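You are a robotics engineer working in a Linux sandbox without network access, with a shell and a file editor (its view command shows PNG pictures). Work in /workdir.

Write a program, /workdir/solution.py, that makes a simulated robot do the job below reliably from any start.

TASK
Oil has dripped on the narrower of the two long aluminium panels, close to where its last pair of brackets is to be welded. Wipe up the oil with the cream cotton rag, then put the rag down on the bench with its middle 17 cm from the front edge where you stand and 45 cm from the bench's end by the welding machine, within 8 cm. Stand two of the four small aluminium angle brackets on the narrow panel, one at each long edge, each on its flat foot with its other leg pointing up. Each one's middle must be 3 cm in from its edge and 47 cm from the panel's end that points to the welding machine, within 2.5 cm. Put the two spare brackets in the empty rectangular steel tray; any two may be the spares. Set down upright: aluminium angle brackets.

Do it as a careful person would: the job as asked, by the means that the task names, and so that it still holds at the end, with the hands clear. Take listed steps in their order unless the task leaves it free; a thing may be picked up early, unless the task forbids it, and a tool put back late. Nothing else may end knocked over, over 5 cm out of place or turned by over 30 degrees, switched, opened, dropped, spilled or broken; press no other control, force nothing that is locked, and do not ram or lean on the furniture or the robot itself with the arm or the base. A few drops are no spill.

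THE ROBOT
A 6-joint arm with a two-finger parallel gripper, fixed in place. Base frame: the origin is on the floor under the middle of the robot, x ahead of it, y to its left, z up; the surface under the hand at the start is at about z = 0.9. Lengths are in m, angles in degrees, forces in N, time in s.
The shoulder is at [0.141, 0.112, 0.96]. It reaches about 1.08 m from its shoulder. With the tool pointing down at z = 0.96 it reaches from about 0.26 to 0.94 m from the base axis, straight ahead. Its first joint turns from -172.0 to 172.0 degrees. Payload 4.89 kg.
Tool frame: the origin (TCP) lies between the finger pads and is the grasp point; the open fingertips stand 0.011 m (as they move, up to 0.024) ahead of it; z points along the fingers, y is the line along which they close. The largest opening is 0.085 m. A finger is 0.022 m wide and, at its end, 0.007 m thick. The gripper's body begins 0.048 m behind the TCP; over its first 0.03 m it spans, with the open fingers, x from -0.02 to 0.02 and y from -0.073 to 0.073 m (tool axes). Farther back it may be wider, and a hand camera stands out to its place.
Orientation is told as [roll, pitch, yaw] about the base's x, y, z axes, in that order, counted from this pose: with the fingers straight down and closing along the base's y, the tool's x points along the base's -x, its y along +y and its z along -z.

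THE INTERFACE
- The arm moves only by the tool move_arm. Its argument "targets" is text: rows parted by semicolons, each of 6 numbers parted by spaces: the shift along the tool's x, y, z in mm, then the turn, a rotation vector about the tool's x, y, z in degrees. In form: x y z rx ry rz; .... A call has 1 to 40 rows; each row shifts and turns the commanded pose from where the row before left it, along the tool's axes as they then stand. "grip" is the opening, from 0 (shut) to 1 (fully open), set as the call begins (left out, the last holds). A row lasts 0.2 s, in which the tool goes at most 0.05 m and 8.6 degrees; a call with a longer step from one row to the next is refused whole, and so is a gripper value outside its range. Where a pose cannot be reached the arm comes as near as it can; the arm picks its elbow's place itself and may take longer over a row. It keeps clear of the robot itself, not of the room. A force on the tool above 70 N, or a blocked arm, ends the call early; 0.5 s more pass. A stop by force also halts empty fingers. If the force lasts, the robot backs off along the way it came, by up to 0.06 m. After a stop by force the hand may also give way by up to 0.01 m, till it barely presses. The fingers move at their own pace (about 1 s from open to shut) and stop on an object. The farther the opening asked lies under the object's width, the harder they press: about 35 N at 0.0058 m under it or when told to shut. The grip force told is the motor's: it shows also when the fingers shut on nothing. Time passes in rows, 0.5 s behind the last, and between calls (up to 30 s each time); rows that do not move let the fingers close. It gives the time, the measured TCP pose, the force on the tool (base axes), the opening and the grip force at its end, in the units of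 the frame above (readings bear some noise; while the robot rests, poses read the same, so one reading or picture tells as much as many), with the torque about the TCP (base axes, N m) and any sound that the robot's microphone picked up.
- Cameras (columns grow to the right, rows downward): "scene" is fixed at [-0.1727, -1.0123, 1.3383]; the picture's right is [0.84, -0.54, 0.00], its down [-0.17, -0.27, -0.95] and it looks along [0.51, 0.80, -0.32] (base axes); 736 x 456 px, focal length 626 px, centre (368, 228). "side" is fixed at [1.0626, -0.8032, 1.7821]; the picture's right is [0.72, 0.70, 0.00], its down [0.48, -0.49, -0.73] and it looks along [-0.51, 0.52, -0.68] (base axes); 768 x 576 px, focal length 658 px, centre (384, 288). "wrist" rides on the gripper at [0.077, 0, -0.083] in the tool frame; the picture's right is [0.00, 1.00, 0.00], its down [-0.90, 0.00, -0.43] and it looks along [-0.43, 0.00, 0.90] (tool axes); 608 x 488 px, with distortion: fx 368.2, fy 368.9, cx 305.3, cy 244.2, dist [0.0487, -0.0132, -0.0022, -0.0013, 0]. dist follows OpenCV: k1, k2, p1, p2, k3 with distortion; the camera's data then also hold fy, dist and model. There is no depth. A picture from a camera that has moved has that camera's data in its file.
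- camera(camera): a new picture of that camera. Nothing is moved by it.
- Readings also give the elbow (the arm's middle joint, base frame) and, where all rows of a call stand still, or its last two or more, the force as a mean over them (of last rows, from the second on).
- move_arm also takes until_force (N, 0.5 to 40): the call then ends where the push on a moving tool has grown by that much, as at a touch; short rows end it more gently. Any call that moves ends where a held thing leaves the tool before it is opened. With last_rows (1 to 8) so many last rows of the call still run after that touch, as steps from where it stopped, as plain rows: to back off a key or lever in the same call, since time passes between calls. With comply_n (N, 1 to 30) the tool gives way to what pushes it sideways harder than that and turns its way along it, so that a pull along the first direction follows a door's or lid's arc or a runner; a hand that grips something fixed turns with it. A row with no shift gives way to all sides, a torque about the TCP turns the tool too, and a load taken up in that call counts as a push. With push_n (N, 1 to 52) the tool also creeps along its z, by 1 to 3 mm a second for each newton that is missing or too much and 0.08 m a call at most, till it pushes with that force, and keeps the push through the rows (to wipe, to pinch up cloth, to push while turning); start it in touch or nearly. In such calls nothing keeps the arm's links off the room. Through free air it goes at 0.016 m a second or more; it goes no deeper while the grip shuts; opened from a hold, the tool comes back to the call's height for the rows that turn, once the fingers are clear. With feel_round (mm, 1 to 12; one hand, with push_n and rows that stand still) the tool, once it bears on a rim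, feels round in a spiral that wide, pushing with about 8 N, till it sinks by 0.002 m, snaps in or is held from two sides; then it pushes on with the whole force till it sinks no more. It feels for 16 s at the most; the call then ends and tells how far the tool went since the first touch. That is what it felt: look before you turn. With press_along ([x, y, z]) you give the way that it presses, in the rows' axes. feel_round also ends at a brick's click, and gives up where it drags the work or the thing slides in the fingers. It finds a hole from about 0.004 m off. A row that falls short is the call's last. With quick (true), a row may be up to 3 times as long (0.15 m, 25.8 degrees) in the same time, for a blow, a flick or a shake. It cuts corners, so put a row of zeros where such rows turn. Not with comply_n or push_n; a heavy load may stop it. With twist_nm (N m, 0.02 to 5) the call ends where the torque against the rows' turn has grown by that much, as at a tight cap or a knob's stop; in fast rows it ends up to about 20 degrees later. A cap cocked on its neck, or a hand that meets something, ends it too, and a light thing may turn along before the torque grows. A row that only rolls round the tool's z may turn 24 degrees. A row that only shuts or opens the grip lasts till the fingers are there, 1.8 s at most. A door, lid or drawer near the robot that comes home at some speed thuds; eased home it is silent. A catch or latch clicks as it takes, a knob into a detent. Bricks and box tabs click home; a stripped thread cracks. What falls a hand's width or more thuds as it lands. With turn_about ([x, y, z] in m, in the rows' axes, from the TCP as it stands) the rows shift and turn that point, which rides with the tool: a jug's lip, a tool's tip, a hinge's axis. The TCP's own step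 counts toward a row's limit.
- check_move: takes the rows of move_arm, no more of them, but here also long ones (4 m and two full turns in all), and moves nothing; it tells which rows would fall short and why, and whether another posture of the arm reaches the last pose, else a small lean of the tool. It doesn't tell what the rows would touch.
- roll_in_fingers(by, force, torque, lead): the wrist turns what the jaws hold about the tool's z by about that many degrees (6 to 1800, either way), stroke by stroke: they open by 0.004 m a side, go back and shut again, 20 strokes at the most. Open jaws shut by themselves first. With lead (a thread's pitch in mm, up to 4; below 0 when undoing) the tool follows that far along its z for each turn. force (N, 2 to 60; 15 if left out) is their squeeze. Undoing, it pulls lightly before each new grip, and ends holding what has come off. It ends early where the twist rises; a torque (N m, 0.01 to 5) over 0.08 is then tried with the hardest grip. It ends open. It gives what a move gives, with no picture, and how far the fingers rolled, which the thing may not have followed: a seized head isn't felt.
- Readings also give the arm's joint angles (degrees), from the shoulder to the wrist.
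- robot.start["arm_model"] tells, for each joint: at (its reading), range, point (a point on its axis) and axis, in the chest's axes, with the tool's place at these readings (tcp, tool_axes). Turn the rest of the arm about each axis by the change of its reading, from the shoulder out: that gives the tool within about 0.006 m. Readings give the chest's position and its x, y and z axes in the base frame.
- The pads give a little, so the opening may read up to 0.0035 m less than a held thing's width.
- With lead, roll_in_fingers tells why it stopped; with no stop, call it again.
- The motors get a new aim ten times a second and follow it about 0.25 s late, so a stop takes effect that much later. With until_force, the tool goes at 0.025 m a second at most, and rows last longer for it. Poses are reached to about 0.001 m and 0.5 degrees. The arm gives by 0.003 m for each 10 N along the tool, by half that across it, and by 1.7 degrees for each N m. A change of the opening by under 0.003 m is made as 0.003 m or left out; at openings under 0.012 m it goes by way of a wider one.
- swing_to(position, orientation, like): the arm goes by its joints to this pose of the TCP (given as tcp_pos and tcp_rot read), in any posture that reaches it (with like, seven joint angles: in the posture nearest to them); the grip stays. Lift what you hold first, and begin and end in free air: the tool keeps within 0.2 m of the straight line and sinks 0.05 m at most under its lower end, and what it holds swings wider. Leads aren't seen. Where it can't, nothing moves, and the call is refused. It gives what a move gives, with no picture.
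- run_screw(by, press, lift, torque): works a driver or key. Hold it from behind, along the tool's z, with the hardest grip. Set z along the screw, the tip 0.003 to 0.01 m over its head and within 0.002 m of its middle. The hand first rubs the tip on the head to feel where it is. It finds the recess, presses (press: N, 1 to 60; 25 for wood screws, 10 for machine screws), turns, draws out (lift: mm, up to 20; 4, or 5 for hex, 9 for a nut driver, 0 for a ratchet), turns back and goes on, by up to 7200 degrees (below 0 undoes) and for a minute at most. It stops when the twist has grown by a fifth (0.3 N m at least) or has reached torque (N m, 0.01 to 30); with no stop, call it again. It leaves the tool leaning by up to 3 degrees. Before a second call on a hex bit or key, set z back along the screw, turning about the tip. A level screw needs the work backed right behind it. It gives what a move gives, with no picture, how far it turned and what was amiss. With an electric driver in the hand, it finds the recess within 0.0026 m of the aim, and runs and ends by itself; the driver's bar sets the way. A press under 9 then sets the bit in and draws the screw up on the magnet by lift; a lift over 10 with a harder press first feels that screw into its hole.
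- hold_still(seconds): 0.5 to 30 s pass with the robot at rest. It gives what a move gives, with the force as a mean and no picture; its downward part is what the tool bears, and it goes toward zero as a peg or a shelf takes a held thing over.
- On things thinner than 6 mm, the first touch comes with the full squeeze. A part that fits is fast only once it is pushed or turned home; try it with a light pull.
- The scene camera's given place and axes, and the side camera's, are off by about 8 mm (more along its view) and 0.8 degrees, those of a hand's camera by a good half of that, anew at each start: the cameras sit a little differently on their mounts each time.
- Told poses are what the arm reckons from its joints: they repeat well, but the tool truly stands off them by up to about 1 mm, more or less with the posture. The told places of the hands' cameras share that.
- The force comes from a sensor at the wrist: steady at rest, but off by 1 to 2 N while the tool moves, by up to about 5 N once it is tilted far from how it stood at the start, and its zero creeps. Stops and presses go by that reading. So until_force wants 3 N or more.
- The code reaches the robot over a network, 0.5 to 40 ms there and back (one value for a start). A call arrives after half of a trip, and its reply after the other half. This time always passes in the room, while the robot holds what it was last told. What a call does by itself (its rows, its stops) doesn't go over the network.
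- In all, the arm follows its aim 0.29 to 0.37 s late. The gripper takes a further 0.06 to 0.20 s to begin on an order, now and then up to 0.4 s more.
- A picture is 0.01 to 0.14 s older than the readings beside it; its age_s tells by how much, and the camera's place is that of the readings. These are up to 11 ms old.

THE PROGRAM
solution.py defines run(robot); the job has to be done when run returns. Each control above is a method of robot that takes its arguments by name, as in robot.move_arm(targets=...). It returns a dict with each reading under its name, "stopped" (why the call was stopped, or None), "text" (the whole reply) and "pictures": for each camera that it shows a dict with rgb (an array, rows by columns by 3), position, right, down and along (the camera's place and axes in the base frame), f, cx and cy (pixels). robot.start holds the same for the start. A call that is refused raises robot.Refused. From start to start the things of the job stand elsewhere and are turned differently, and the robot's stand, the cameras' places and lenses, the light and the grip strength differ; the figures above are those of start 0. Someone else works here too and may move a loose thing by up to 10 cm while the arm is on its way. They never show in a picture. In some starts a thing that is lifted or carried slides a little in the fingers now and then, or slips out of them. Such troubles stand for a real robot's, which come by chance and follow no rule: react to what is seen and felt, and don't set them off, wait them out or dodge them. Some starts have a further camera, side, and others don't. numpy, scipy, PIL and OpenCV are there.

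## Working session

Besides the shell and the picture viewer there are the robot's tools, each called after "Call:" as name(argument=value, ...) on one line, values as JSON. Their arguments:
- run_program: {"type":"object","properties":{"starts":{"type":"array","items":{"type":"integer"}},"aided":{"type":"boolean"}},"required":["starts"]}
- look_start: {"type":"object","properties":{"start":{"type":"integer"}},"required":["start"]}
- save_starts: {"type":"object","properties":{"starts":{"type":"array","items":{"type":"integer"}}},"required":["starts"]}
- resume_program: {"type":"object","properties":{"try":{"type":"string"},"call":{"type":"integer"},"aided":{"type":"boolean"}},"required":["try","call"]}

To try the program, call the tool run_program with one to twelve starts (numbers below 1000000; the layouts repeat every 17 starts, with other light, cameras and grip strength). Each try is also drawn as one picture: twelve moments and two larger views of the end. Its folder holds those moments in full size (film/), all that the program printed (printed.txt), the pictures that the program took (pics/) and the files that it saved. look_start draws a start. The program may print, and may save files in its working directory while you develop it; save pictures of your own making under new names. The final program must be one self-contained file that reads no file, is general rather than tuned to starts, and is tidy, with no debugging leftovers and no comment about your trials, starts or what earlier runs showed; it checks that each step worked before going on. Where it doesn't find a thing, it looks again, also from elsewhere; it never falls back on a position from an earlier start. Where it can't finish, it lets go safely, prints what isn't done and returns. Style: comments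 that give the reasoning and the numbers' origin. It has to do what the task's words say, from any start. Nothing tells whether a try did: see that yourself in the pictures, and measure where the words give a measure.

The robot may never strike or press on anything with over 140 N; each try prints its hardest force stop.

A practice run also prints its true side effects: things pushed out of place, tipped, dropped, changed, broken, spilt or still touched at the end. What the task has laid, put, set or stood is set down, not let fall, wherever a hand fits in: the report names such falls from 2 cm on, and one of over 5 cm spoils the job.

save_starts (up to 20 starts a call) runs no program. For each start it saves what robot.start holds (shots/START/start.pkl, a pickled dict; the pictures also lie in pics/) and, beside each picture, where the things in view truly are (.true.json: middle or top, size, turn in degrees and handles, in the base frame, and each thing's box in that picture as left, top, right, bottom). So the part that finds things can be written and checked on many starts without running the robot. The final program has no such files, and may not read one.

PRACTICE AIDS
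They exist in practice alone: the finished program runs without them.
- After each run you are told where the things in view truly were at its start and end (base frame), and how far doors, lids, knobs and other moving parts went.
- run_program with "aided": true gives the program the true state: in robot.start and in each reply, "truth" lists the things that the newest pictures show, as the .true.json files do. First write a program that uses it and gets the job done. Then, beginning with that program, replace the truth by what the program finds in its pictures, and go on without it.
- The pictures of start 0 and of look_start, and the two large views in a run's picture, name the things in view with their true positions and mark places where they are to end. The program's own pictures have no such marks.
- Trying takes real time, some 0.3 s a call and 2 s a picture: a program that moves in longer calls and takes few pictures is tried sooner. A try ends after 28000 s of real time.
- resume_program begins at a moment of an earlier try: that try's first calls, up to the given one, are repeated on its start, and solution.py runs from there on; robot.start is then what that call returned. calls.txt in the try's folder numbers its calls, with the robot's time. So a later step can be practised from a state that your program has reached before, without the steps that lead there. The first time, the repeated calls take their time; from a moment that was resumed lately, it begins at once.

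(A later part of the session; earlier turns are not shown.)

```bash
cd /workdir; ls; ls src dev runs; wc -l src/*.py; cat runs/009_start15/log.txt | head -300
```

```text
dev
pics
runs
shots
solution.py
src
start0
tab.py
dev:
base.py
lib.py
mont.py
mounts.pkl
probe.py
show.py
t2.py
t3.py
t_bench.py
t_cal.py
t_col.py
t_fit.py
t_geo.py
t_prof.py
t_rag.py
t_things.py
wrap.py
x_norag.py

runs:
002_start1
003_start0
004_start0
005_start0
006_start1
006_start6
006_start8
007_start10
007_start11
007_start12
007_start13
007_start14
007_start15
007_start2
007_start3
007_start4
007_start5
007_start7
007_start9
008_start12
009_start13
009_start15
009_start2

src:
00_head.py
10_view.py
20_bench.py
25_things.py
30_bracket.py
40_arm.py
50_job.py
   34 src/00_head.py
  181 src/10_view.py
   96 src/20_bench.py
   88 src/25_things.py
  218 src/30_bracket.py
   89 src/40_arm.py
  427 src/50_job.py
 1133 total
>> measure_bench
2 MOVE 4 {'grip': 1} t 1.4 real 1.7 [0.5457, 0.1769, 1.3218] [-0.2, 8.0, 20.1] F [0.5, 0.0, -0.5] gap 0.0851 0.1  
3 PIC 0 measure_bench
5 MOVE 7 {'grip': 1} t 4.3 real 2.6 [0.5591, -0.1332, 1.3219] [0.3, 8.2, -14.8] F [0.2, 0.2, -0.3] gap 0.0851 0.0  
6 PIC 1 measure_bench
8 MOVE 7 {'grip': 1} t 6.4 real 2.4 [0.3902, -0.3949, 1.3237] [0.3, 8.1, -50.3] F [0.1, 0.0, 0.3] gap 0.0851 0.1  
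9 PIC 2 measure_bench
11 MOVE 6 {'grip': 1} t 9.1 real 3.2 [0.1511, -0.5102, 1.3239] [-0.1, 7.6, -79.7] F [0.3, -0.1, -0.2] gap 0.0851 0.0  
12 PIC 3 measure_bench
17 MOVE 8 {'grip': 1} t 12.1 real 2.1 [-0.1224, -0.7015, 1.2497] [-5.9, 1.0, -108.4] F [0.4, 0.1, -0.4] gap 0.0851 0.1  
18 PIC 4 measure_bench
21 MOVE 14 {'grip': 1} t 15.6 real 4.1 [0.4982, -0.6004, 1.1578] [-1.6, 10.5, -45.2] F [0.5, 0.2, 0.0] gap 0.0851 0.1  
22 PIC 5 measure_bench
26 MOVE 7 {'grip': 1} t 17.8 real 2.2 [0.7134, -0.3586, 1.1609] [5.1, 6.1, -43.8] F [-0.1, 0.2, -0.3] gap 0.0851 0.0  
27 PIC 6 measure_bench
29 MOVE 12 {'grip': 1} t 20.9 real 3.4 [0.4781, -0.2268, 1.1786] [-0.1, 15.0, 36.2] F [0.8, 0.0, -1.3] gap 0.0851 0.1  
30 PIC 7 measure_bench
32 MOVE 4 {'grip': 1} t 22.3 real 1.5 [0.4797, -0.2259, 1.0201] [0.0, 15.0, 36.1] F [0.9, 0.0, -0.5] gap 0.0851 0.2  
33 PIC 8 measure_bench
35 MOVE 12 {'grip': 1} t 25.4 real 3.0 [0.4687, -0.2966, 1.0197] [0.0, 15.0, -54.3] F [0.4, 0.2, 0.2] gap 0.0851 0.1  
36 PIC 9 measure_bench
38 MOVE 12 {'grip': 1} t 28.4 real 2.8 [0.3978, -0.2855, 1.0202] [-0.1, 15.1, -143.8] F [0.4, -0.1, 0.7] gap 0.0851 0.0  
39 PIC 10 measure_bench
41 MOVE 4 {'grip': 1} t 29.8 real 1.6 [0.3983, -0.2844, 1.1793] [0.1, 14.9, -144.3] F [0.3, -0.5, -0.2] gap 0.0851 0.0  
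42 PIC 11 measure_bench
<< measure_bench (True, (array([-0.2, -1.8, -0.6]), array([-0.13,  0.2 , -0.15])), {'origin': array([ 0.38053215, -0.56427559]), 'axes': array([[ 0.70710678,  0.70710678],
       [ 0.70710678, -0.70710678]]), 'width': np.float64(0.14773068239539855), 'front': np.float64(-0.3566535545065998), 'end': np.float64(-0.567647359539709)})
>> look_for_oil
45 MOVE 14 {'grip': 1} t 35.1 real 3.1 [0.6453, -0.4511, 1.1291] [1.3, 10.2, -44.6] F [0.2, 0.4, -0.4] gap 0.0851 0.1  
46 PIC 12 look_for_oil
48 MOVE 5 {'grip': 1} t 36.9 real 1.4 [0.762, -0.2815, 1.1305] [-0.1, -0.3, -44.8] F [-0.1, 0.1, 0.4] gap 0.0851 0.0  
49 PIC 13 look_for_oil
<< look_for_oil (3464, (array([0.298, 0.04 ]), array([0.362, 0.106])))
>> look_for_rag
51 MOVE 12 {'grip': 1} t 40.0 real 2.4 [0.3331, -0.4184, 1.1312] [-0.2, 15.0, -57.2] F [0.3, 0.3, 0.2] gap 0.0851 0.0  
52 PIC 14 look_for_rag
<< look_for_rag [array([ 0.081, -0.186]), array([ 0.08 , -0.185])]
>> take_rag
53 MOVE 6 {'grip': 0.7} t 41.8 real 1.8 [0.3065, -0.3769, 0.9703] [0.2, 0.2, -45.1] F [0.3, -0.1, -0.6] gap 0.0593 0.1  
54 MOVE 2 {'until_force': 4} t 44.8 real 4.8 [0.306, -0.377, 0.9204] [0.1, 0.2, -45.1] F [0.5, -0.1, 1.4] gap 0.0593 0.3 stopped in row 2: the force on the tool changed by as much as was asked; the commanded pose now lies on the row's line, as far along as the tool got 
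55 MOVE 8 {'grip': 0, 'push_n': 6} t 51.7 real 27.8 [0.3064, -0.377, 0.9252] [0.1, -0.2, -45.1] F [1.2, -0.3, 7.1] gap 0.0025 10.0  
56 MOVE 5 {} t 53.3 real 6.9 [0.3072, -0.3768, 1.1275] [0.0, -0.1, -45.1] F [0.2, -0.1, -0.6] gap 0.0025 10.4  
<< take_rag None
>> wipe
58 MOVE 12 {} t 56.3 real 11.3 [0.598, -0.4019, 0.9747] [0.3, 0.3, -45.1] F [0.2, 0.3, 0.2] gap 0.0025 10.5  
59 MOVE 1 {'until_force': 4} t 58.1 real 9.0 [0.5982, -0.402, 0.9527] [0.2, 0.3, -45.1] F [-0.1, 0.2, 2.0] gap 0.0025 10.5 stopped in row 1: the force on the tool changed by as much as was asked; the commanded pose now lies on the row's line, as far along as the tool got 
60 MOVE 35 {'push_n': 8} t 65.7 real 54.3 [0.6459, -0.4487, 0.9524] [0.5, 0.0, -45.1] F [2.5, 1.6, 7.4] gap 0.0025 10.9  
<< wipe None
62 MOVE 20 {} t 70.3 real 16.1 [0.1636, -0.5177, 0.9499] [0.3, 0.3, -45.1] F [-0.1, 0.0, -0.4] gap 0.0025 10.2  
63 MOVE 1 {'until_force': 4} t 72.1 real 5.8 [0.1643, -0.5177, 0.928] [0.2, 0.3, -45.1] F [0.1, 0.2, 1.9] gap 0.0025 10.9 stopped in row 1: the force on the tool changed by as much as was asked; the commanded pose now lies on the row's line, as far along as the tool got 
64 MOVE 1 {'grip': 0.59} t 73.7 real 6.1 [0.1644, -0.5175, 0.9275] [0.3, 0.3, -45.1] F [0.3, 0.1, -0.2] gap 0.0503 0.1  
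65 MOVE 2 {} t 74.7 real 2.2 [0.1645, -0.5173, 1.0101] [0.2, 0.2, -45.1] F [-0.3, -0.1, -0.5] gap 0.0503 0.1  
>> look_for_oil
68 MOVE 13 {'grip': 1} t 78.8 real 3.2 [0.6431, -0.4517, 1.1283] [1.0, 10.2, -44.6] F [0.2, 0.4, 0.6] gap 0.0851 0.0  
69 PIC 15 look_for_oil
71 MOVE 5 {'grip': 1} t 80.4 real 1.5 [0.7631, -0.2819, 1.1314] [0.1, 0.0, -44.8] F [0.3, 0.1, 0.1] gap 0.0851 0.1  
72 PIC 16 look_for_oil
<< look_for_oil (0, 0)
>> look_for_rag
74 MOVE 17 {'grip': 1} t 85.3 real 5.1 [0.1755, -0.5614, 1.1299] [0.0, 15.1, -78.6] F [0.7, 0.4, 0.1] gap 0.0851 0.1  
75 PIC 17 look_for_rag
<< look_for_rag [array([-0.123, -0.177]), array([-0.124, -0.2  ])]
>> survey
77 MOVE 7 {'grip': 1} t 88.2 real 2.0 [0.3723, -0.3654, 1.1592] [0.0, 14.9, -49.5] F [0.7, 0.6, 0.1] gap 0.0851 0.1  
78 PIC 18 survey
80 MOVE 5 {'grip': 1} t 89.9 real 1.7 [0.5277, -0.204, 1.1601] [-0.1, 15.2, -23.3] F [0.1, 0.3, 0.1] gap 0.0851 0.0  
81 PIC 19 survey
83 MOVE 5 {'grip': 1} t 91.5 real 1.3 [0.674, -0.0483, 1.16] [-0.4, 15.0, -4.7] F [-0.1, 0.0, -0.4] gap 0.0851 0.1  
84 PIC 20 survey
87 MOVE 5 {'grip': 1} t 93.4 real 2.1 [0.7952, 0.092, 1.1649] [2.6, 10.0, 8.2] F [0.2, -0.4, -0.1] gap 0.0851 0.0  
88 PIC 21 survey
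92 MOVE 8 {'grip': 1} t 96.5 real 3.4 [0.743, -0.2727, 1.1658] [2.3, 5.6, -20.3] F [0.2, 0.4, -0.4] gap 0.0851 0.1  
93 PIC 22 survey
<< survey 
     upright uv [ 0.376 -0.322] z 0.913 face 172 sup 0.78 con 0.064 | truth tilt 0 yaw 81.0 (82) err [-0.4  1.8  0.5]
     upright uv [ 0.411 -0.243] z 0.913 face -16 sup 0.76 con 0.062 | truth tilt 0 yaw -106.0 (-106) err [-0.1  0.2  0.5]
     upright uv [ 0.534 -0.097] z 0.913 face -45 sup 0.74 con 0.042 | truth tilt 0 yaw -135.0 (-135) err [-0.7 -0.2  0.5]
     upright uv [ 0.356 -0.166] z 0.913 face -65 sup 0.74 con 0.039 | truth tilt 0 yaw -155.0 (-155) err [0.2 0.6 0.5]
     tray (array([0.782, 0.14 ]), 5)
>> inspect
95 MOVE 5 {'grip': 1} t 105.5 real 3.1 [0.6858, -0.1177, 1.0431] [-0.1, -10.0, -14.9] F [0.3, -0.7, 0.1] gap 0.0851 0.0  
96 PIC 23 inspect
98 MOVE 9 {'grip': 1} t 107.9 real 2.1 [0.7014, -0.1051, 1.0421] [0.0, 0.0, 45.4] F [0.1, -0.3, -0.3] gap 0.0851 0.2  
99 PIC 24 inspect
<< inspect upright uv [ 0.534 -0.096] z 0.913 face -45 sup 0.81 con 0.036 | truth tilt 0 yaw -135.0 (-135) err [ 0.2 -0.8  0.5]
>> choose_grip
<< choose_grip (0.006, 0.027999999999999997)
>> grasp
101 MOVE 2 {'grip': 0.33} t 110.0 real 1.4 [0.6975, -0.1259, 0.9633] [-0.2, -0.2, 45.0] F [0.4, 0.2, 0.2] gap 0.0276 0.0  
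102 MOVE 1 {'until_force': 4} t 111.7 real 2.4 [0.6969, -0.1253, 0.9329] [0.3, -0.1, 45.5] F [0.1, -0.1, -0.1] gap 0.0276 0.1  
103 MOVE 1 {'grip': 0} t 113.1 real 2.2 [0.6967, -0.1252, 0.9335] [0.5, -0.1, 45.0] F [-0.3, 0.4, 1.9] gap 0.0055 37.1  
<< grasp True
>> carry
105 MOVE 12 {} t 116.9 real 5.5 [0.8038, -0.3201, 0.9792] [0.0, -0.1, 45.1] F [0.1, -0.3, -0.9] gap 0.0055 36.6  
106 MOVE 1 {'until_force': 3} t 118.7 real 4.2 [0.8036, -0.32, 0.9587] [0.0, -0.1, 45.1] F [0.1, 0.3, 0.3] gap 0.0055 36.2 stopped in row 1: the force on the tool changed by as much as was asked; the commanded pose now lies on the row's line, as far along as the tool got 
107 MOVE 1 {'grip': 0.28} t 119.9 real 2.0 [0.8036, -0.32, 0.9587] [0.0, -0.1, 45.1] F [0.1, 0.2, -0.1] gap 0.0239 0.1  
108 MOVE 2 {} t 120.8 real 1.4 [0.8038, -0.32, 1.0097] [0.0, -0.1, 45.1] F [0.2, -0.6, 0.2] gap 0.0239 0.0  
>> inspect
110 MOVE 9 {'grip': 1} t 123.2 real 3.0 [0.7914, -0.3143, 1.0685] [0.1, -10.0, -15.1] F [0.2, -0.4, -0.5] gap 0.0851 0.0  
111 PIC 25 inspect
113 MOVE 9 {'grip': 1} t 125.7 real 1.9 [0.8091, -0.3021, 1.0663] [0.1, 0.2, 45.3] F [0.2, 0.0, -0.2] gap 0.0851 0.0  
114 PIC 26 inspect
<< inspect upright uv [0.472 0.118] z 0.939 face -45 sup 0.63 con 0.017 | truth tilt 0 yaw -135.0 (-135) err [ 0.5 -0.7  0.5]
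<< carry <<run_path>.Bracket object at 0x7f2887da
>> inspect
116 MOVE 12 {'grip': 1} t 129.2 real 2.6 [0.5126, -0.1917, 1.0436] [0.1, -10.0, -35.3] F [0.0, -1.2, -0.3] gap 0.0851 0.0  
117 PIC 27 inspect
119 MOVE 9 {'grip': 1} t 131.6 real 1.8 [0.531, -0.1875, 1.0428] [-0.2, 0.1, 25.1] F [0.1, 0.0, -0.2] gap 0.0851 0.0  
120 PIC 28 inspect
<< inspect upright uv [ 0.355 -0.165] z 0.913 face -65 sup 0.79 con 0.035 | truth tilt 0 yaw -155.0 (-155) err [-0.1 -0.5  0.5]
>> choose_grip
<< choose_grip (0.006, 0.027999999999999997)
>> grasp
122 MOVE 2 {'grip': 0.33} t 133.6 real 1.7 [0.5197, -0.2048, 0.9631] [0.2, 0.1, 25.0] F [-0.3, 0.1, -0.3] gap 0.0283 0.0  
123 MOVE 1 {'until_force': 4} t 135.4 real 1.7 [0.519, -0.2048, 0.9332] [-0.2, -0.1, 25.0] F [0.2, -0.3, -0.3] gap 0.0283 0.1  
124 MOVE 1 {'grip': 0} t 136.8 real 2.0 [0.519, -0.2049, 0.9337] [-0.1, -0.1, 25.0] F [-0.3, 0.3, 2.1] gap 0.0055 37.2  
<< grasp True
>> carry
126 MOVE 12 {} t 139.9 real 4.6 [0.7399, -0.2598, 0.9763] [-0.1, 0.1, 44.7] F [0.0, -0.4, -0.6] gap 0.0055 36.7  
127 MOVE 1 {'until_force': 3} t 141.5 real 3.1 [0.7405, -0.2603, 0.9589] [-0.1, 0.0, 44.7] F [0.6, -0.2, 0.5] gap 0.0055 36.4 stopped in row 1: the force on the tool changed by as much as was asked; the commanded pose now lies on the row's line, as far along as the tool got 
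128 MOVE 1 {'grip': 0.28} t 142.7 real 1.5 [0.7405, -0.2603, 0.9589] [-0.1, 0.0, 44.7] F [0.4, -0.1, 0.2] gap 0.0239 0.1  
129 MOVE 2 {} t 143.8 real 1.2 [0.7405, -0.2602, 1.0102] [-0.1, 0.0, 44.7] F [0.7, -0.2, -1.1] gap 0.0239 0.1  
>> inspect
131 MOVE 9 {'grip': 1} t 146.2 real 2.4 [0.7294, -0.2522, 1.0683] [0.0, -10.3, -15.0] F [-0.1, -0.6, -0.9] gap 0.0851 0.1  
132 PIC 29 inspect
134 MOVE 9 {'grip': 1} t 148.7 real 2.1 [0.7472, -0.2398, 1.0674] [0.1, 0.0, 45.4] F [-0.4, -0.5, -0.6] gap 0.0851 0.1  
135 PIC 30 inspect
<< inspect upright uv [0.47  0.031] z 0.939 face -45 sup 0.65 con 0.015 | truth tilt 0 yaw -135.0 (-135) err [ 0.4 -0.   0.5]
<< carry <<run_path>.Bracket object at 0x7f2887da
>> tray_spot
137 MOVE 19 {'grip': 1} t 153.8 real 4.2 [0.7866, 0.0908, 1.1624] [0.0, 15.3, -85.3] F [0.3, 0.2, 0.8] gap 0.0851 0.0  
138 PIC 31 tray_spot
<< tray_spot ()
>> inspect
140 MOVE 9 {'grip': 1} t 158.0 real 2.4 [0.4958, -0.0994, 1.0447] [-0.1, -10.3, -45.4] F [-0.1, -0.8, -0.4] gap 0.0851 0.0  
141 PIC 32 inspect
143 MOVE 9 {'grip': 1} t 160.4 real 2.4 [0.4943, -0.1197, 1.0427] [-0.1, 0.1, -105.5] F [0.4, 0.2, 0.1] gap 0.0851 0.1  
144 PIC 33 inspect
<< inspect upright uv [ 0.411 -0.243] z 0.913 face -16 sup 0.73 con 0.032 | truth tilt 0 yaw -106.0 (-106) err [ 0.5 -0.1  0.5]
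>> choose_grip
<< choose_grip (0.006, 0.027999999999999997)
>> grasp
146 MOVE 2 {'grip': 0.33} t 162.4 real 1.9 [0.5081, -0.1048, 0.9632] [-0.1, -0.2, -105.4] F [0.3, -0.1, 0.0] gap 0.0283 0.1  
147 MOVE 1 {'until_force': 4} t 164.2 real 2.2 [0.5084, -0.1046, 0.9327] [0.0, 0.3, -105.9] F [0.6, -0.1, 0.1] gap 0.0283 0.2  
148 MOVE 1 {'grip': 0} t 165.6 real 2.0 [0.5084, -0.1048, 0.9338] [-0.1, 0.3, -105.9] F [0.1, 0.2, 2.2] gap 0.0055 37.0  
<< grasp True
>> carry
150 MOVE 21 {} t 171.2 real 8.8 [0.8259, 0.1449, 0.9755] [-0.3, 0.0, -85.2] F [0.1, -0.4, -0.5] gap 0.0055 36.2  
151 MOVE 2 {'until_force': 3} t 173.6 real 4.1 [0.826, 0.1448, 0.9376] [-0.3, 0.1, -85.2] F [0.5, -0.7, 0.5] gap 0.0055 36.2 stopped in row 2: the force on the tool changed by as much as was asked; the commanded pose now lies on the row's line, as far along as the tool got 
152 MOVE 1 {'grip': 0.28} t 174.8 real 1.3 [0.826, 0.1448, 0.9376] [-0.3, 0.1, -85.2] F [0.3, -0.4, 0.0] gap 0.0239 0.1  
153 MOVE 2 {} t 175.8 real 0.8 [0.8256, 0.1449, 1.0094] [-0.3, 0.1, -85.2] F [0.2, 0.2, -0.2] gap 0.0239 0.1  
>> inspect
155 MOVE 9 {'grip': 1} t 178.2 real 1.7 [0.8122, 0.145, 1.0465] [-0.1, -10.3, -25.0] F [-0.1, -0.5, -0.8] gap 0.0851 0.0  
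156 PIC 34 inspect
158 MOVE 9 {'grip': 1} t 180.6 real 2.2 [0.8183, 0.1257, 1.0455] [-0.4, 0.2, -85.0] F [0.1, -0.1, 0.0] gap 0.0851 0.0  
159 PIC 35 inspect
<< inspect upright uv [ 0.809 -0.192] z 0.916 face 5 sup 0.68 con 0.027 | truth tilt 0 yaw -85.0 (-85) err [ 0.2 -0.7 -0.5]
<< carry <<run_path>.Bracket object at 0x7f2887d6
>> tray_spot
161 MOVE 3 {'grip': 1} t 182.2 real 1.3 [0.7852, 0.0911, 1.163] [0.6, 15.1, -84.8] F [-0.2, 0.5, 0.5] gap 0.0851 0.1  
162 PIC 36 tray_spot
<< tray_spot ()
>> inspect
164 MOVE 10 {'grip': 1} t 186.7 real 2.5 [0.4145, -0.0677, 1.0444] [-0.2, -10.1, -38.2] F [-0.2, -0.7, -0.4] gap 0.0851 0.0  
165 PIC 37 inspect
167 MOVE 9 {'grip': 1} t 189.3 real 2.5 [0.4162, -0.0885, 1.0431] [-0.2, 0.3, -99.0] F [-0.3, -0.1, 0.0] gap 0.0851 0.1  
168 PIC 38 inspect
<< inspect upright uv [ 0.375 -0.321] z 0.913 face 171 sup 0.70 con 0.033 | truth tilt 0 yaw 81.0 (81) err [-0.4  0.3  0.5]
>> choose_grip
<< choose_grip (0.006, 0.027999999999999997)
>> grasp
170 MOVE 2 {'grip': 0.33} t 191.2 real 1.4 [0.4085, -0.0711, 0.9629] [0.0, 0.0, -98.9] F [-0.1, 0.1, 0.4] gap 0.0283 0.0  
171 MOVE 1 {'until_force': 4} t 193.0 real 2.4 [0.4095, -0.0698, 0.9329] [-0.1, 0.1, -98.9] F [0.0, -0.2, 0.3] gap 0.0283 0.0  
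172 MOVE 1 {'grip': 0} t 194.4 real 1.7 [0.41, -0.0702, 0.9338] [0.1, 0.1, -98.9] F [0.9, -0.2, 2.3] gap 0.0055 36.5  
<< grasp True
>> carry
174 MOVE 24 {} t 199.8 real 7.6 [0.7431, 0.1374, 0.9745] [-0.3, 0.1, -85.2] F [-0.2, -0.4, -0.9] gap 0.0055 36.6  
175 MOVE 2 {'until_force': 3} t 202.2 real 3.2 [0.7429, 0.1372, 0.9381] [0.1, -0.2, -84.7] F [-0.2, -0.8, 1.2] gap 0.0055 36.5 stopped in row 2: the force on the tool changed by as much as was asked; the commanded pose now lies on the row's line, as far along as the tool got 
176 MOVE 1 {'grip': 0.28} t 203.3 real 2.2 [0.7428, 0.1372, 0.938] [0.1, -0.2, -84.7] F [0.0, -0.6, 0.6] gap 0.0239 0.1  
177 MOVE 2 {} t 204.3 real 1.2 [0.7436, 0.1372, 1.0099] [0.1, -0.2, -84.7] F [-0.1, -0.4, -0.7] gap 0.0239 0.2  
>> inspect
179 MOVE 9 {'grip': 1} t 206.7 real 2.4 [0.7476, 0.1401, 1.0462] [-0.3, -9.9, -25.4] F [-0.1, -0.7, -0.9] gap 0.0851 0.2  
180 PIC 39 inspect
182 MOVE 9 {'grip': 1} t 209.3 real 2.5 [0.7536, 0.119, 1.0449] [0.0, 0.0, -84.8] F [0.1, -0.4, 0.0] gap 0.0851 0.0  
183 PIC 40 inspect
<< inspect upright uv [ 0.76  -0.233] z 0.916 face -175 sup 0.66 con 0.029 | truth tilt 0 yaw 95.0 (95) err [-0.1 -0.5 -0.5]
<< carry <<run_path>.Bracket object at 0x7f2887da
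>> survey
185 MOVE 16 {'grip': 1} t 213.6 real 3.8 [0.3733, -0.3648, 1.158] [0.5, 15.0, -49.2] F [0.5, 0.2, 0.3] gap 0.0851 0.1  
186 PIC 41 survey
188 MOVE 5 {'grip': 1} t 215.3 real 2.1 [0.5284, -0.2041, 1.1586] [-0.2, 15.3, -23.8] F [0.0, -0.2, -0.3] gap 0.0851 0.1  
189 PIC 42 survey
191 MOVE 5 {'grip': 1} t 217.1 real 2.0 [0.6724, -0.0477, 1.1593] [0.1, 15.2, -4.2] F [0.3, -0.2, 0.2] gap 0.0851 0.1  
192 PIC 43 survey
195 MOVE 5 {'grip': 1} t 218.8 real 1.8 [0.7955, 0.0921, 1.1641] [1.6, 10.1, 8.1] F [-0.2, -0.6, -0.1] gap 0.0851 0.1  
196 PIC 44 survey
200 MOVE 8 {'grip': 1} t 221.1 real 2.6 [0.7422, -0.2736, 1.1618] [2.8, 5.6, -20.6] F [0.1, 0.4, -0.2] gap 0.0851 0.1  
201 PIC 45 survey
203 MOVE 15 {'grip': 1} t 230.2 real 4.5 [0.2383, -0.6163, 1.161] [0.2, 15.3, -92.2] F [-0.6, 0.1, 0.7] gap 0.0851 0.1  
204 PIC 46 survey
207 MOVE 9 {'grip': 1} t 233.5 real 3.3 [0.5834, -0.5089, 1.1599] [1.6, 10.2, -62.4] F [0.1, -0.1, 0.2] gap 0.0851 0.2  
208 PIC 47 survey
214 MOVE 6 {'grip': 1} t 236.4 real 3.0 [0.7866, -0.3944, 1.1585] [9.6, -2.7, -45.4] F [-0.1, -0.6, 0.1] gap 0.0851 0.0  
215 PIC 48 survey
220 MOVE 6 {'grip': 1} t 238.3 real 2.2 [0.8365, -0.1601, 1.1622] [8.9, 3.1, -27.4] F [-0.2, 0.2, 0.3] gap 0.0851 0.0  
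221 PIC 49 survey
223 MOVE 7 {'grip': 1} t 240.3 real 2.2 [0.658, 0.0739, 1.1603] [0.2, 14.7, -11.1] F [-0.2, -0.7, 0.0] gap 0.0851 0.2  
224 PIC 50 survey
226 MOVE 6 {'grip': 1} t 243.0 real 3.4 [0.4815, -0.1129, 1.1607] [-0.3, 15.1, -32.9] F [0.1, 0.6, 0.0] gap 0.0851 0.0  
227 PIC 51 survey
<< survey 
     upright uv [ 0.809 -0.192] z 0.916 face 5 sup 0.68 con 0.027 | truth tilt 0 yaw -85.0 (-85) err [ 0.2 -0.7 -0.5]
     upright uv [0.47  0.031] z 0.939 face -45 sup 0.65 con 0.015 | truth tilt 0 yaw -135.0 (-135) err [ 0.4 -0.   0.5]
     upright uv [ 0.76  -0.233] z 0.916 face -175 sup 0.66 con 0.029 | truth tilt 0 yaw 95.0 (95) err [-0.1 -0.5 -0.5]
     heel up uv [ 0.185 -0.397] z 0.903 face -179 sup 0.47 con 0.016 | truth tilt 0 yaw -135.0 (-89) err [-503.2  101.7  -35.4]
     tray (array([0.782, 0.14 ]), 5)
>> inspect
229 MOVE 7 {'grip': 1} t 253.4 real 2.3 [0.2273, -0.1491, 1.0319] [0.1, -10.1, -29.1] F [0.2, -1.0, -0.3] gap 0.0851 0.1  
230 PIC 52 inspect
232 MOVE 9 {'grip': 1} t 255.8 real 2.1 [0.2304, -0.1705, 1.0316] [-0.2, 0.3, -89.6] F [0.4, 0.0, -1.0] gap 0.0851 0.1  
233 PIC 53 inspect
!! inspect a bracket is not where it was
234 MOVE 1 {'grip': 1.0} t 257.0 real 1.0 [0.2304, -0.1702, 1.0317] [-0.1, 0.3, -89.5] F [0.3, -0.1, -0.8] gap 0.0851 0.1  
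>> survey
236 MOVE 7 {'grip': 1} t 259.8 real 2.5 [0.3735, -0.363, 1.161] [0.1, 14.7, -49.3] F [0.1, -0.1, 0.0] gap 0.0851 0.1  
237 PIC 54 survey
239 MOVE 5 {'grip': 1} t 262.3 real 2.9 [0.5268, -0.2058, 1.1589] [0.1, 15.4, -23.4] F [0.3, -0.7, -0.1] gap 0.0851 0.1  
240 PIC 55 survey
242 MOVE 5 {'grip': 1} t 263.9 real 2.4 [0.6736, -0.047, 1.1587] [-0.3, 14.9, -4.6] F [0.0, -0.4, 0.0] gap 0.0851 0.0  
243 PIC 56 survey
246 MOVE 5 {'grip': 1} t 265.6 real 1.9 [0.7954, 0.0923, 1.1632] [1.9, 10.4, 8.6] F [0.6, 0.5, -0.4] gap 0.0851 0.1  
247 PIC 57 survey
251 MOVE 8 {'grip': 1} t 268.6 real 3.5 [0.7408, -0.2729, 1.1637] [2.9, 5.5, -20.4] F [0.0, 0.1, -0.2] gap 0.0851 0.1  
252 PIC 58 survey
>> inspect
255 MOVE 9 {'grip': 1} t 277.9 real 3.3 [0.9578, 0.0061, 1.0673] [2.6, -14.2, -15.3] F [0.1, -0.6, -0.4] gap 0.0851 0.1  
256 PIC 59 inspect
261 MOVE 9 {'grip': 1} t 280.3 real 2.6 [0.9533, 0.0117, 1.0672] [-7.1, -13.4, 46.4] F [0.3, -0.6, -0.3] gap 0.0851 0.1  
262 PIC 60 inspect
!! inspect a bracket is not where it was
<< survey 
     upright uv [ 0.809 -0.192] z 0.916 face 5 sup 0.68 con 0.027 | truth tilt 0 yaw -85.0 (-85) err [ 0.2 -0.7 -0.5]
     upright uv [ 0.76  -0.233] z 0.916 face -175 sup 0.66 con 0.029 | truth tilt 0 yaw 95.0 (95) err [-0.1 -0.5 -0.5]
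     upright uv [0.47  0.031] z 0.939 face -45 sup 0.65 con 0.015 | truth tilt 0 yaw -135.0 (-135) err [ 0.4 -0.   0.5]
     tray (array([0.782, 0.14 ]), 5)
>> inspect
264 MOVE 10 {'grip': 1} t 284.4 real 3.4 [0.7492, 0.1421, 1.0454] [0.1, -10.2, -24.8] F [-0.2, -1.0, -0.1] gap 0.0851 0.2  
265 PIC 61 inspect
267 MOVE 9 {'grip': 1} t 286.9 real 2.6 [0.7545, 0.1189, 1.0457] [-0.5, -0.2, -84.8] F [0.1, -0.5, -0.2] gap 0.0851 0.1  
268 PIC 62 inspect
<< inspect upright uv [ 0.759 -0.233] z 0.916 face -175 sup 0.68 con 0.029 | truth tilt 0 yaw 95.0 (95) err [-0.2 -0.5 -0.5]
>> choose_grip
<< choose_grip (0.006, 0.027999999999999997)
>> grasp
270 MOVE 2 {'grip': 0.33} t 288.8 real 1.7 [0.744, 0.1372, 0.966] [0.0, 0.0, -84.7] F [0.5, -0.3, 0.1] gap 0.0276 0.1  
271 MOVE 1 {'until_force': 4} t 290.6 real 1.5 [0.7435, 0.1366, 0.9362] [0.0, 0.0, -84.7] F [0.5, -0.3, -0.7] gap 0.0276 0.1  
272 MOVE 1 {'grip': 0} t 292.0 real 1.9 [0.7436, 0.1365, 0.9369] [0.2, 0.0, -84.7] F [1.2, -0.2, 1.8] gap 0.0055 36.7  
<< grasp True
>> carry
274 MOVE 23 {} t 297.2 real 8.5 [0.8023, -0.3217, 0.9773] [0.1, -0.2, 45.1] F [0.1, -0.3, -0.2] gap 0.0055 36.3  
275 MOVE 1 {'until_force': 3} t 298.2 real 2.1 [0.8024, -0.3217, 0.9751] [0.1, -0.2, 45.0] F [0.1, -0.2, 0.3] gap 0.0055 36.7 stopped in row 1: the force on the tool changed by as much as was asked; the commanded pose now lies on the row's line, as far along as the tool got 
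276 MOVE 22 {} t 303.1 real 8.4 [0.743, 0.1361, 0.9783] [0.0, 0.2, -84.7] F [0.4, -0.8, 0.0] gap 0.0055 36.5  
!! carry the spot is not free
277 MOVE 2 {'until_force': 3} t 305.7 real 4.2 [0.7432, 0.1363, 0.9369] [0.0, 0.2, -84.6] F [0.3, -0.1, 0.5] gap 0.0055 36.6 stopped in row 2: the force on the tool changed by as much as was asked; the commanded pose now lies on the row's line, as far along as the tool got 
278 MOVE 1 {'grip': 0.3} t 306.9 real 1.7 [0.7431, 0.1363, 0.9369] [0.0, 0.2, -84.6] F [0.0, -0.1, 0.1] gap 0.026 0.1  
279 MOVE 2 {} t 307.9 real 1.0 [0.7427, 0.1367, 1.01] [0.0, 0.2, -84.6] F [0.8, -0.5, -0.5] gap 0.026 0.1  
>> survey
281 MOVE 17 {'grip': 1} t 311.9 real 3.1 [0.3734, -0.3638, 1.1616] [0.1, 14.7, -49.6] F [-0.1, 0.2, 0.2] gap 0.0847 0.1  
282 PIC 63 survey
284 MOVE 5 {'grip': 1} t 314.3 real 1.7 [0.5267, -0.2052, 1.1585] [0.0, 15.2, -23.3] F [0.2, -0.1, -0.5] gap 0.0847 0.0  
285 PIC 64 survey
287 MOVE 5 {'grip': 1} t 316.0 real 1.2 [0.6737, -0.0473, 1.1605] [-0.2, 15.1, -4.5] F [-0.3, -0.2, -0.3] gap 0.0847 0.0  
288 PIC 65 survey
291 MOVE 5 {'grip': 1} t 317.6 real 1.3 [0.7948, 0.092, 1.1636] [2.1, 10.1, 8.3] F [-0.4, -0.3, 0.0] gap 0.0847 0.1  
292 PIC 66 survey
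296 MOVE 8 {'grip': 1} t 320.7 real 2.4 [0.7421, -0.2729, 1.1637] [2.5, 5.6, -20.5] F [-0.1, -0.3, -0.2] gap 0.0847 0.0  
297 PIC 67 survey
>> inspect
300 MOVE 9 {'grip': 1} t 329.3 real 2.1 [0.9571, 0.0092, 1.0671] [2.8, -14.2, -15.9] F [-0.3, -0.6, -0.2] gap 0.0847 0.0  
301 PIC 68 inspect
306 MOVE 9 {'grip': 1} t 331.8 real 2.5 [0.9537, 0.0126, 1.068] [-6.7, -13.3, 45.6] F [-0.3, -0.4, -0.3] gap 0.0847 0.1  
307 PIC 69 inspect
!! inspect a bracket is not where it was
<< survey 
     upright uv [ 0.809 -0.192] z 0.916 face 5 sup 0.68 con 0.027 | truth tilt 0 yaw -85.0 (-85) err [ 0.2 -0.7 -0.5]
     upright uv [ 0.759 -0.233] z 0.916 face -175 sup 0.68 con 0.029 | truth tilt 0 yaw 95.0 (95) err [ 0.8  0.5 -0.5]
     upright uv [0.47  0.031] z 0.939 face -45 sup 0.65 con 0.015 | truth tilt 0 yaw -135.0 (-135) err [ 0.4 -0.   0.5]
     tray (array([0.782, 0.14 ]), 5)
>> inspect
309 MOVE 10 {'grip': 1} t 335.0 real 2.1 [0.7481, 0.1385, 1.0449] [0.1, -10.5, -24.4] F [-0.3, -0.9, -0.4] gap 0.0847 0.1  
310 PIC 70 inspect
312 MOVE 9 {'grip': 1} t 337.5 real 1.9 [0.7544, 0.1199, 1.0454] [-0.4, 0.2, -85.0] F [-0.5, -0.3, -0.5] gap 0.0847 0.0  
313 PIC 71 inspect
<< inspect upright uv [ 0.759 -0.233] z 0.916 face -174 sup 0.64 con 0.029 | truth tilt 0 yaw 95.0 (96) err [ 0.7  0.6 -0.5]
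>> choose_grip
<< choose_grip (0.006, 0.027999999999999997)
>> grasp
315 MOVE 2 {'grip': 0.33} t 339.4 real 1.7 [0.7442, 0.1362, 0.9666] [-0.1, -0.2, -84.1] F [0.3, -0.2, -0.4] gap 0.0279 0.0  
316 MOVE 1 {'until_force': 4} t 341.2 real 1.4 [0.743, 0.1365, 0.936] [0.2, 0.2, -84.2] F [-0.2, -0.7, 0.0] gap 0.0279 0.1  
317 MOVE 1 {'grip': 0} t 342.8 real 1.6 [0.7432, 0.1364, 0.9365] [0.3, 0.2, -84.2] F [0.4, -0.6, 1.9] gap 0.0055 37.0  
```

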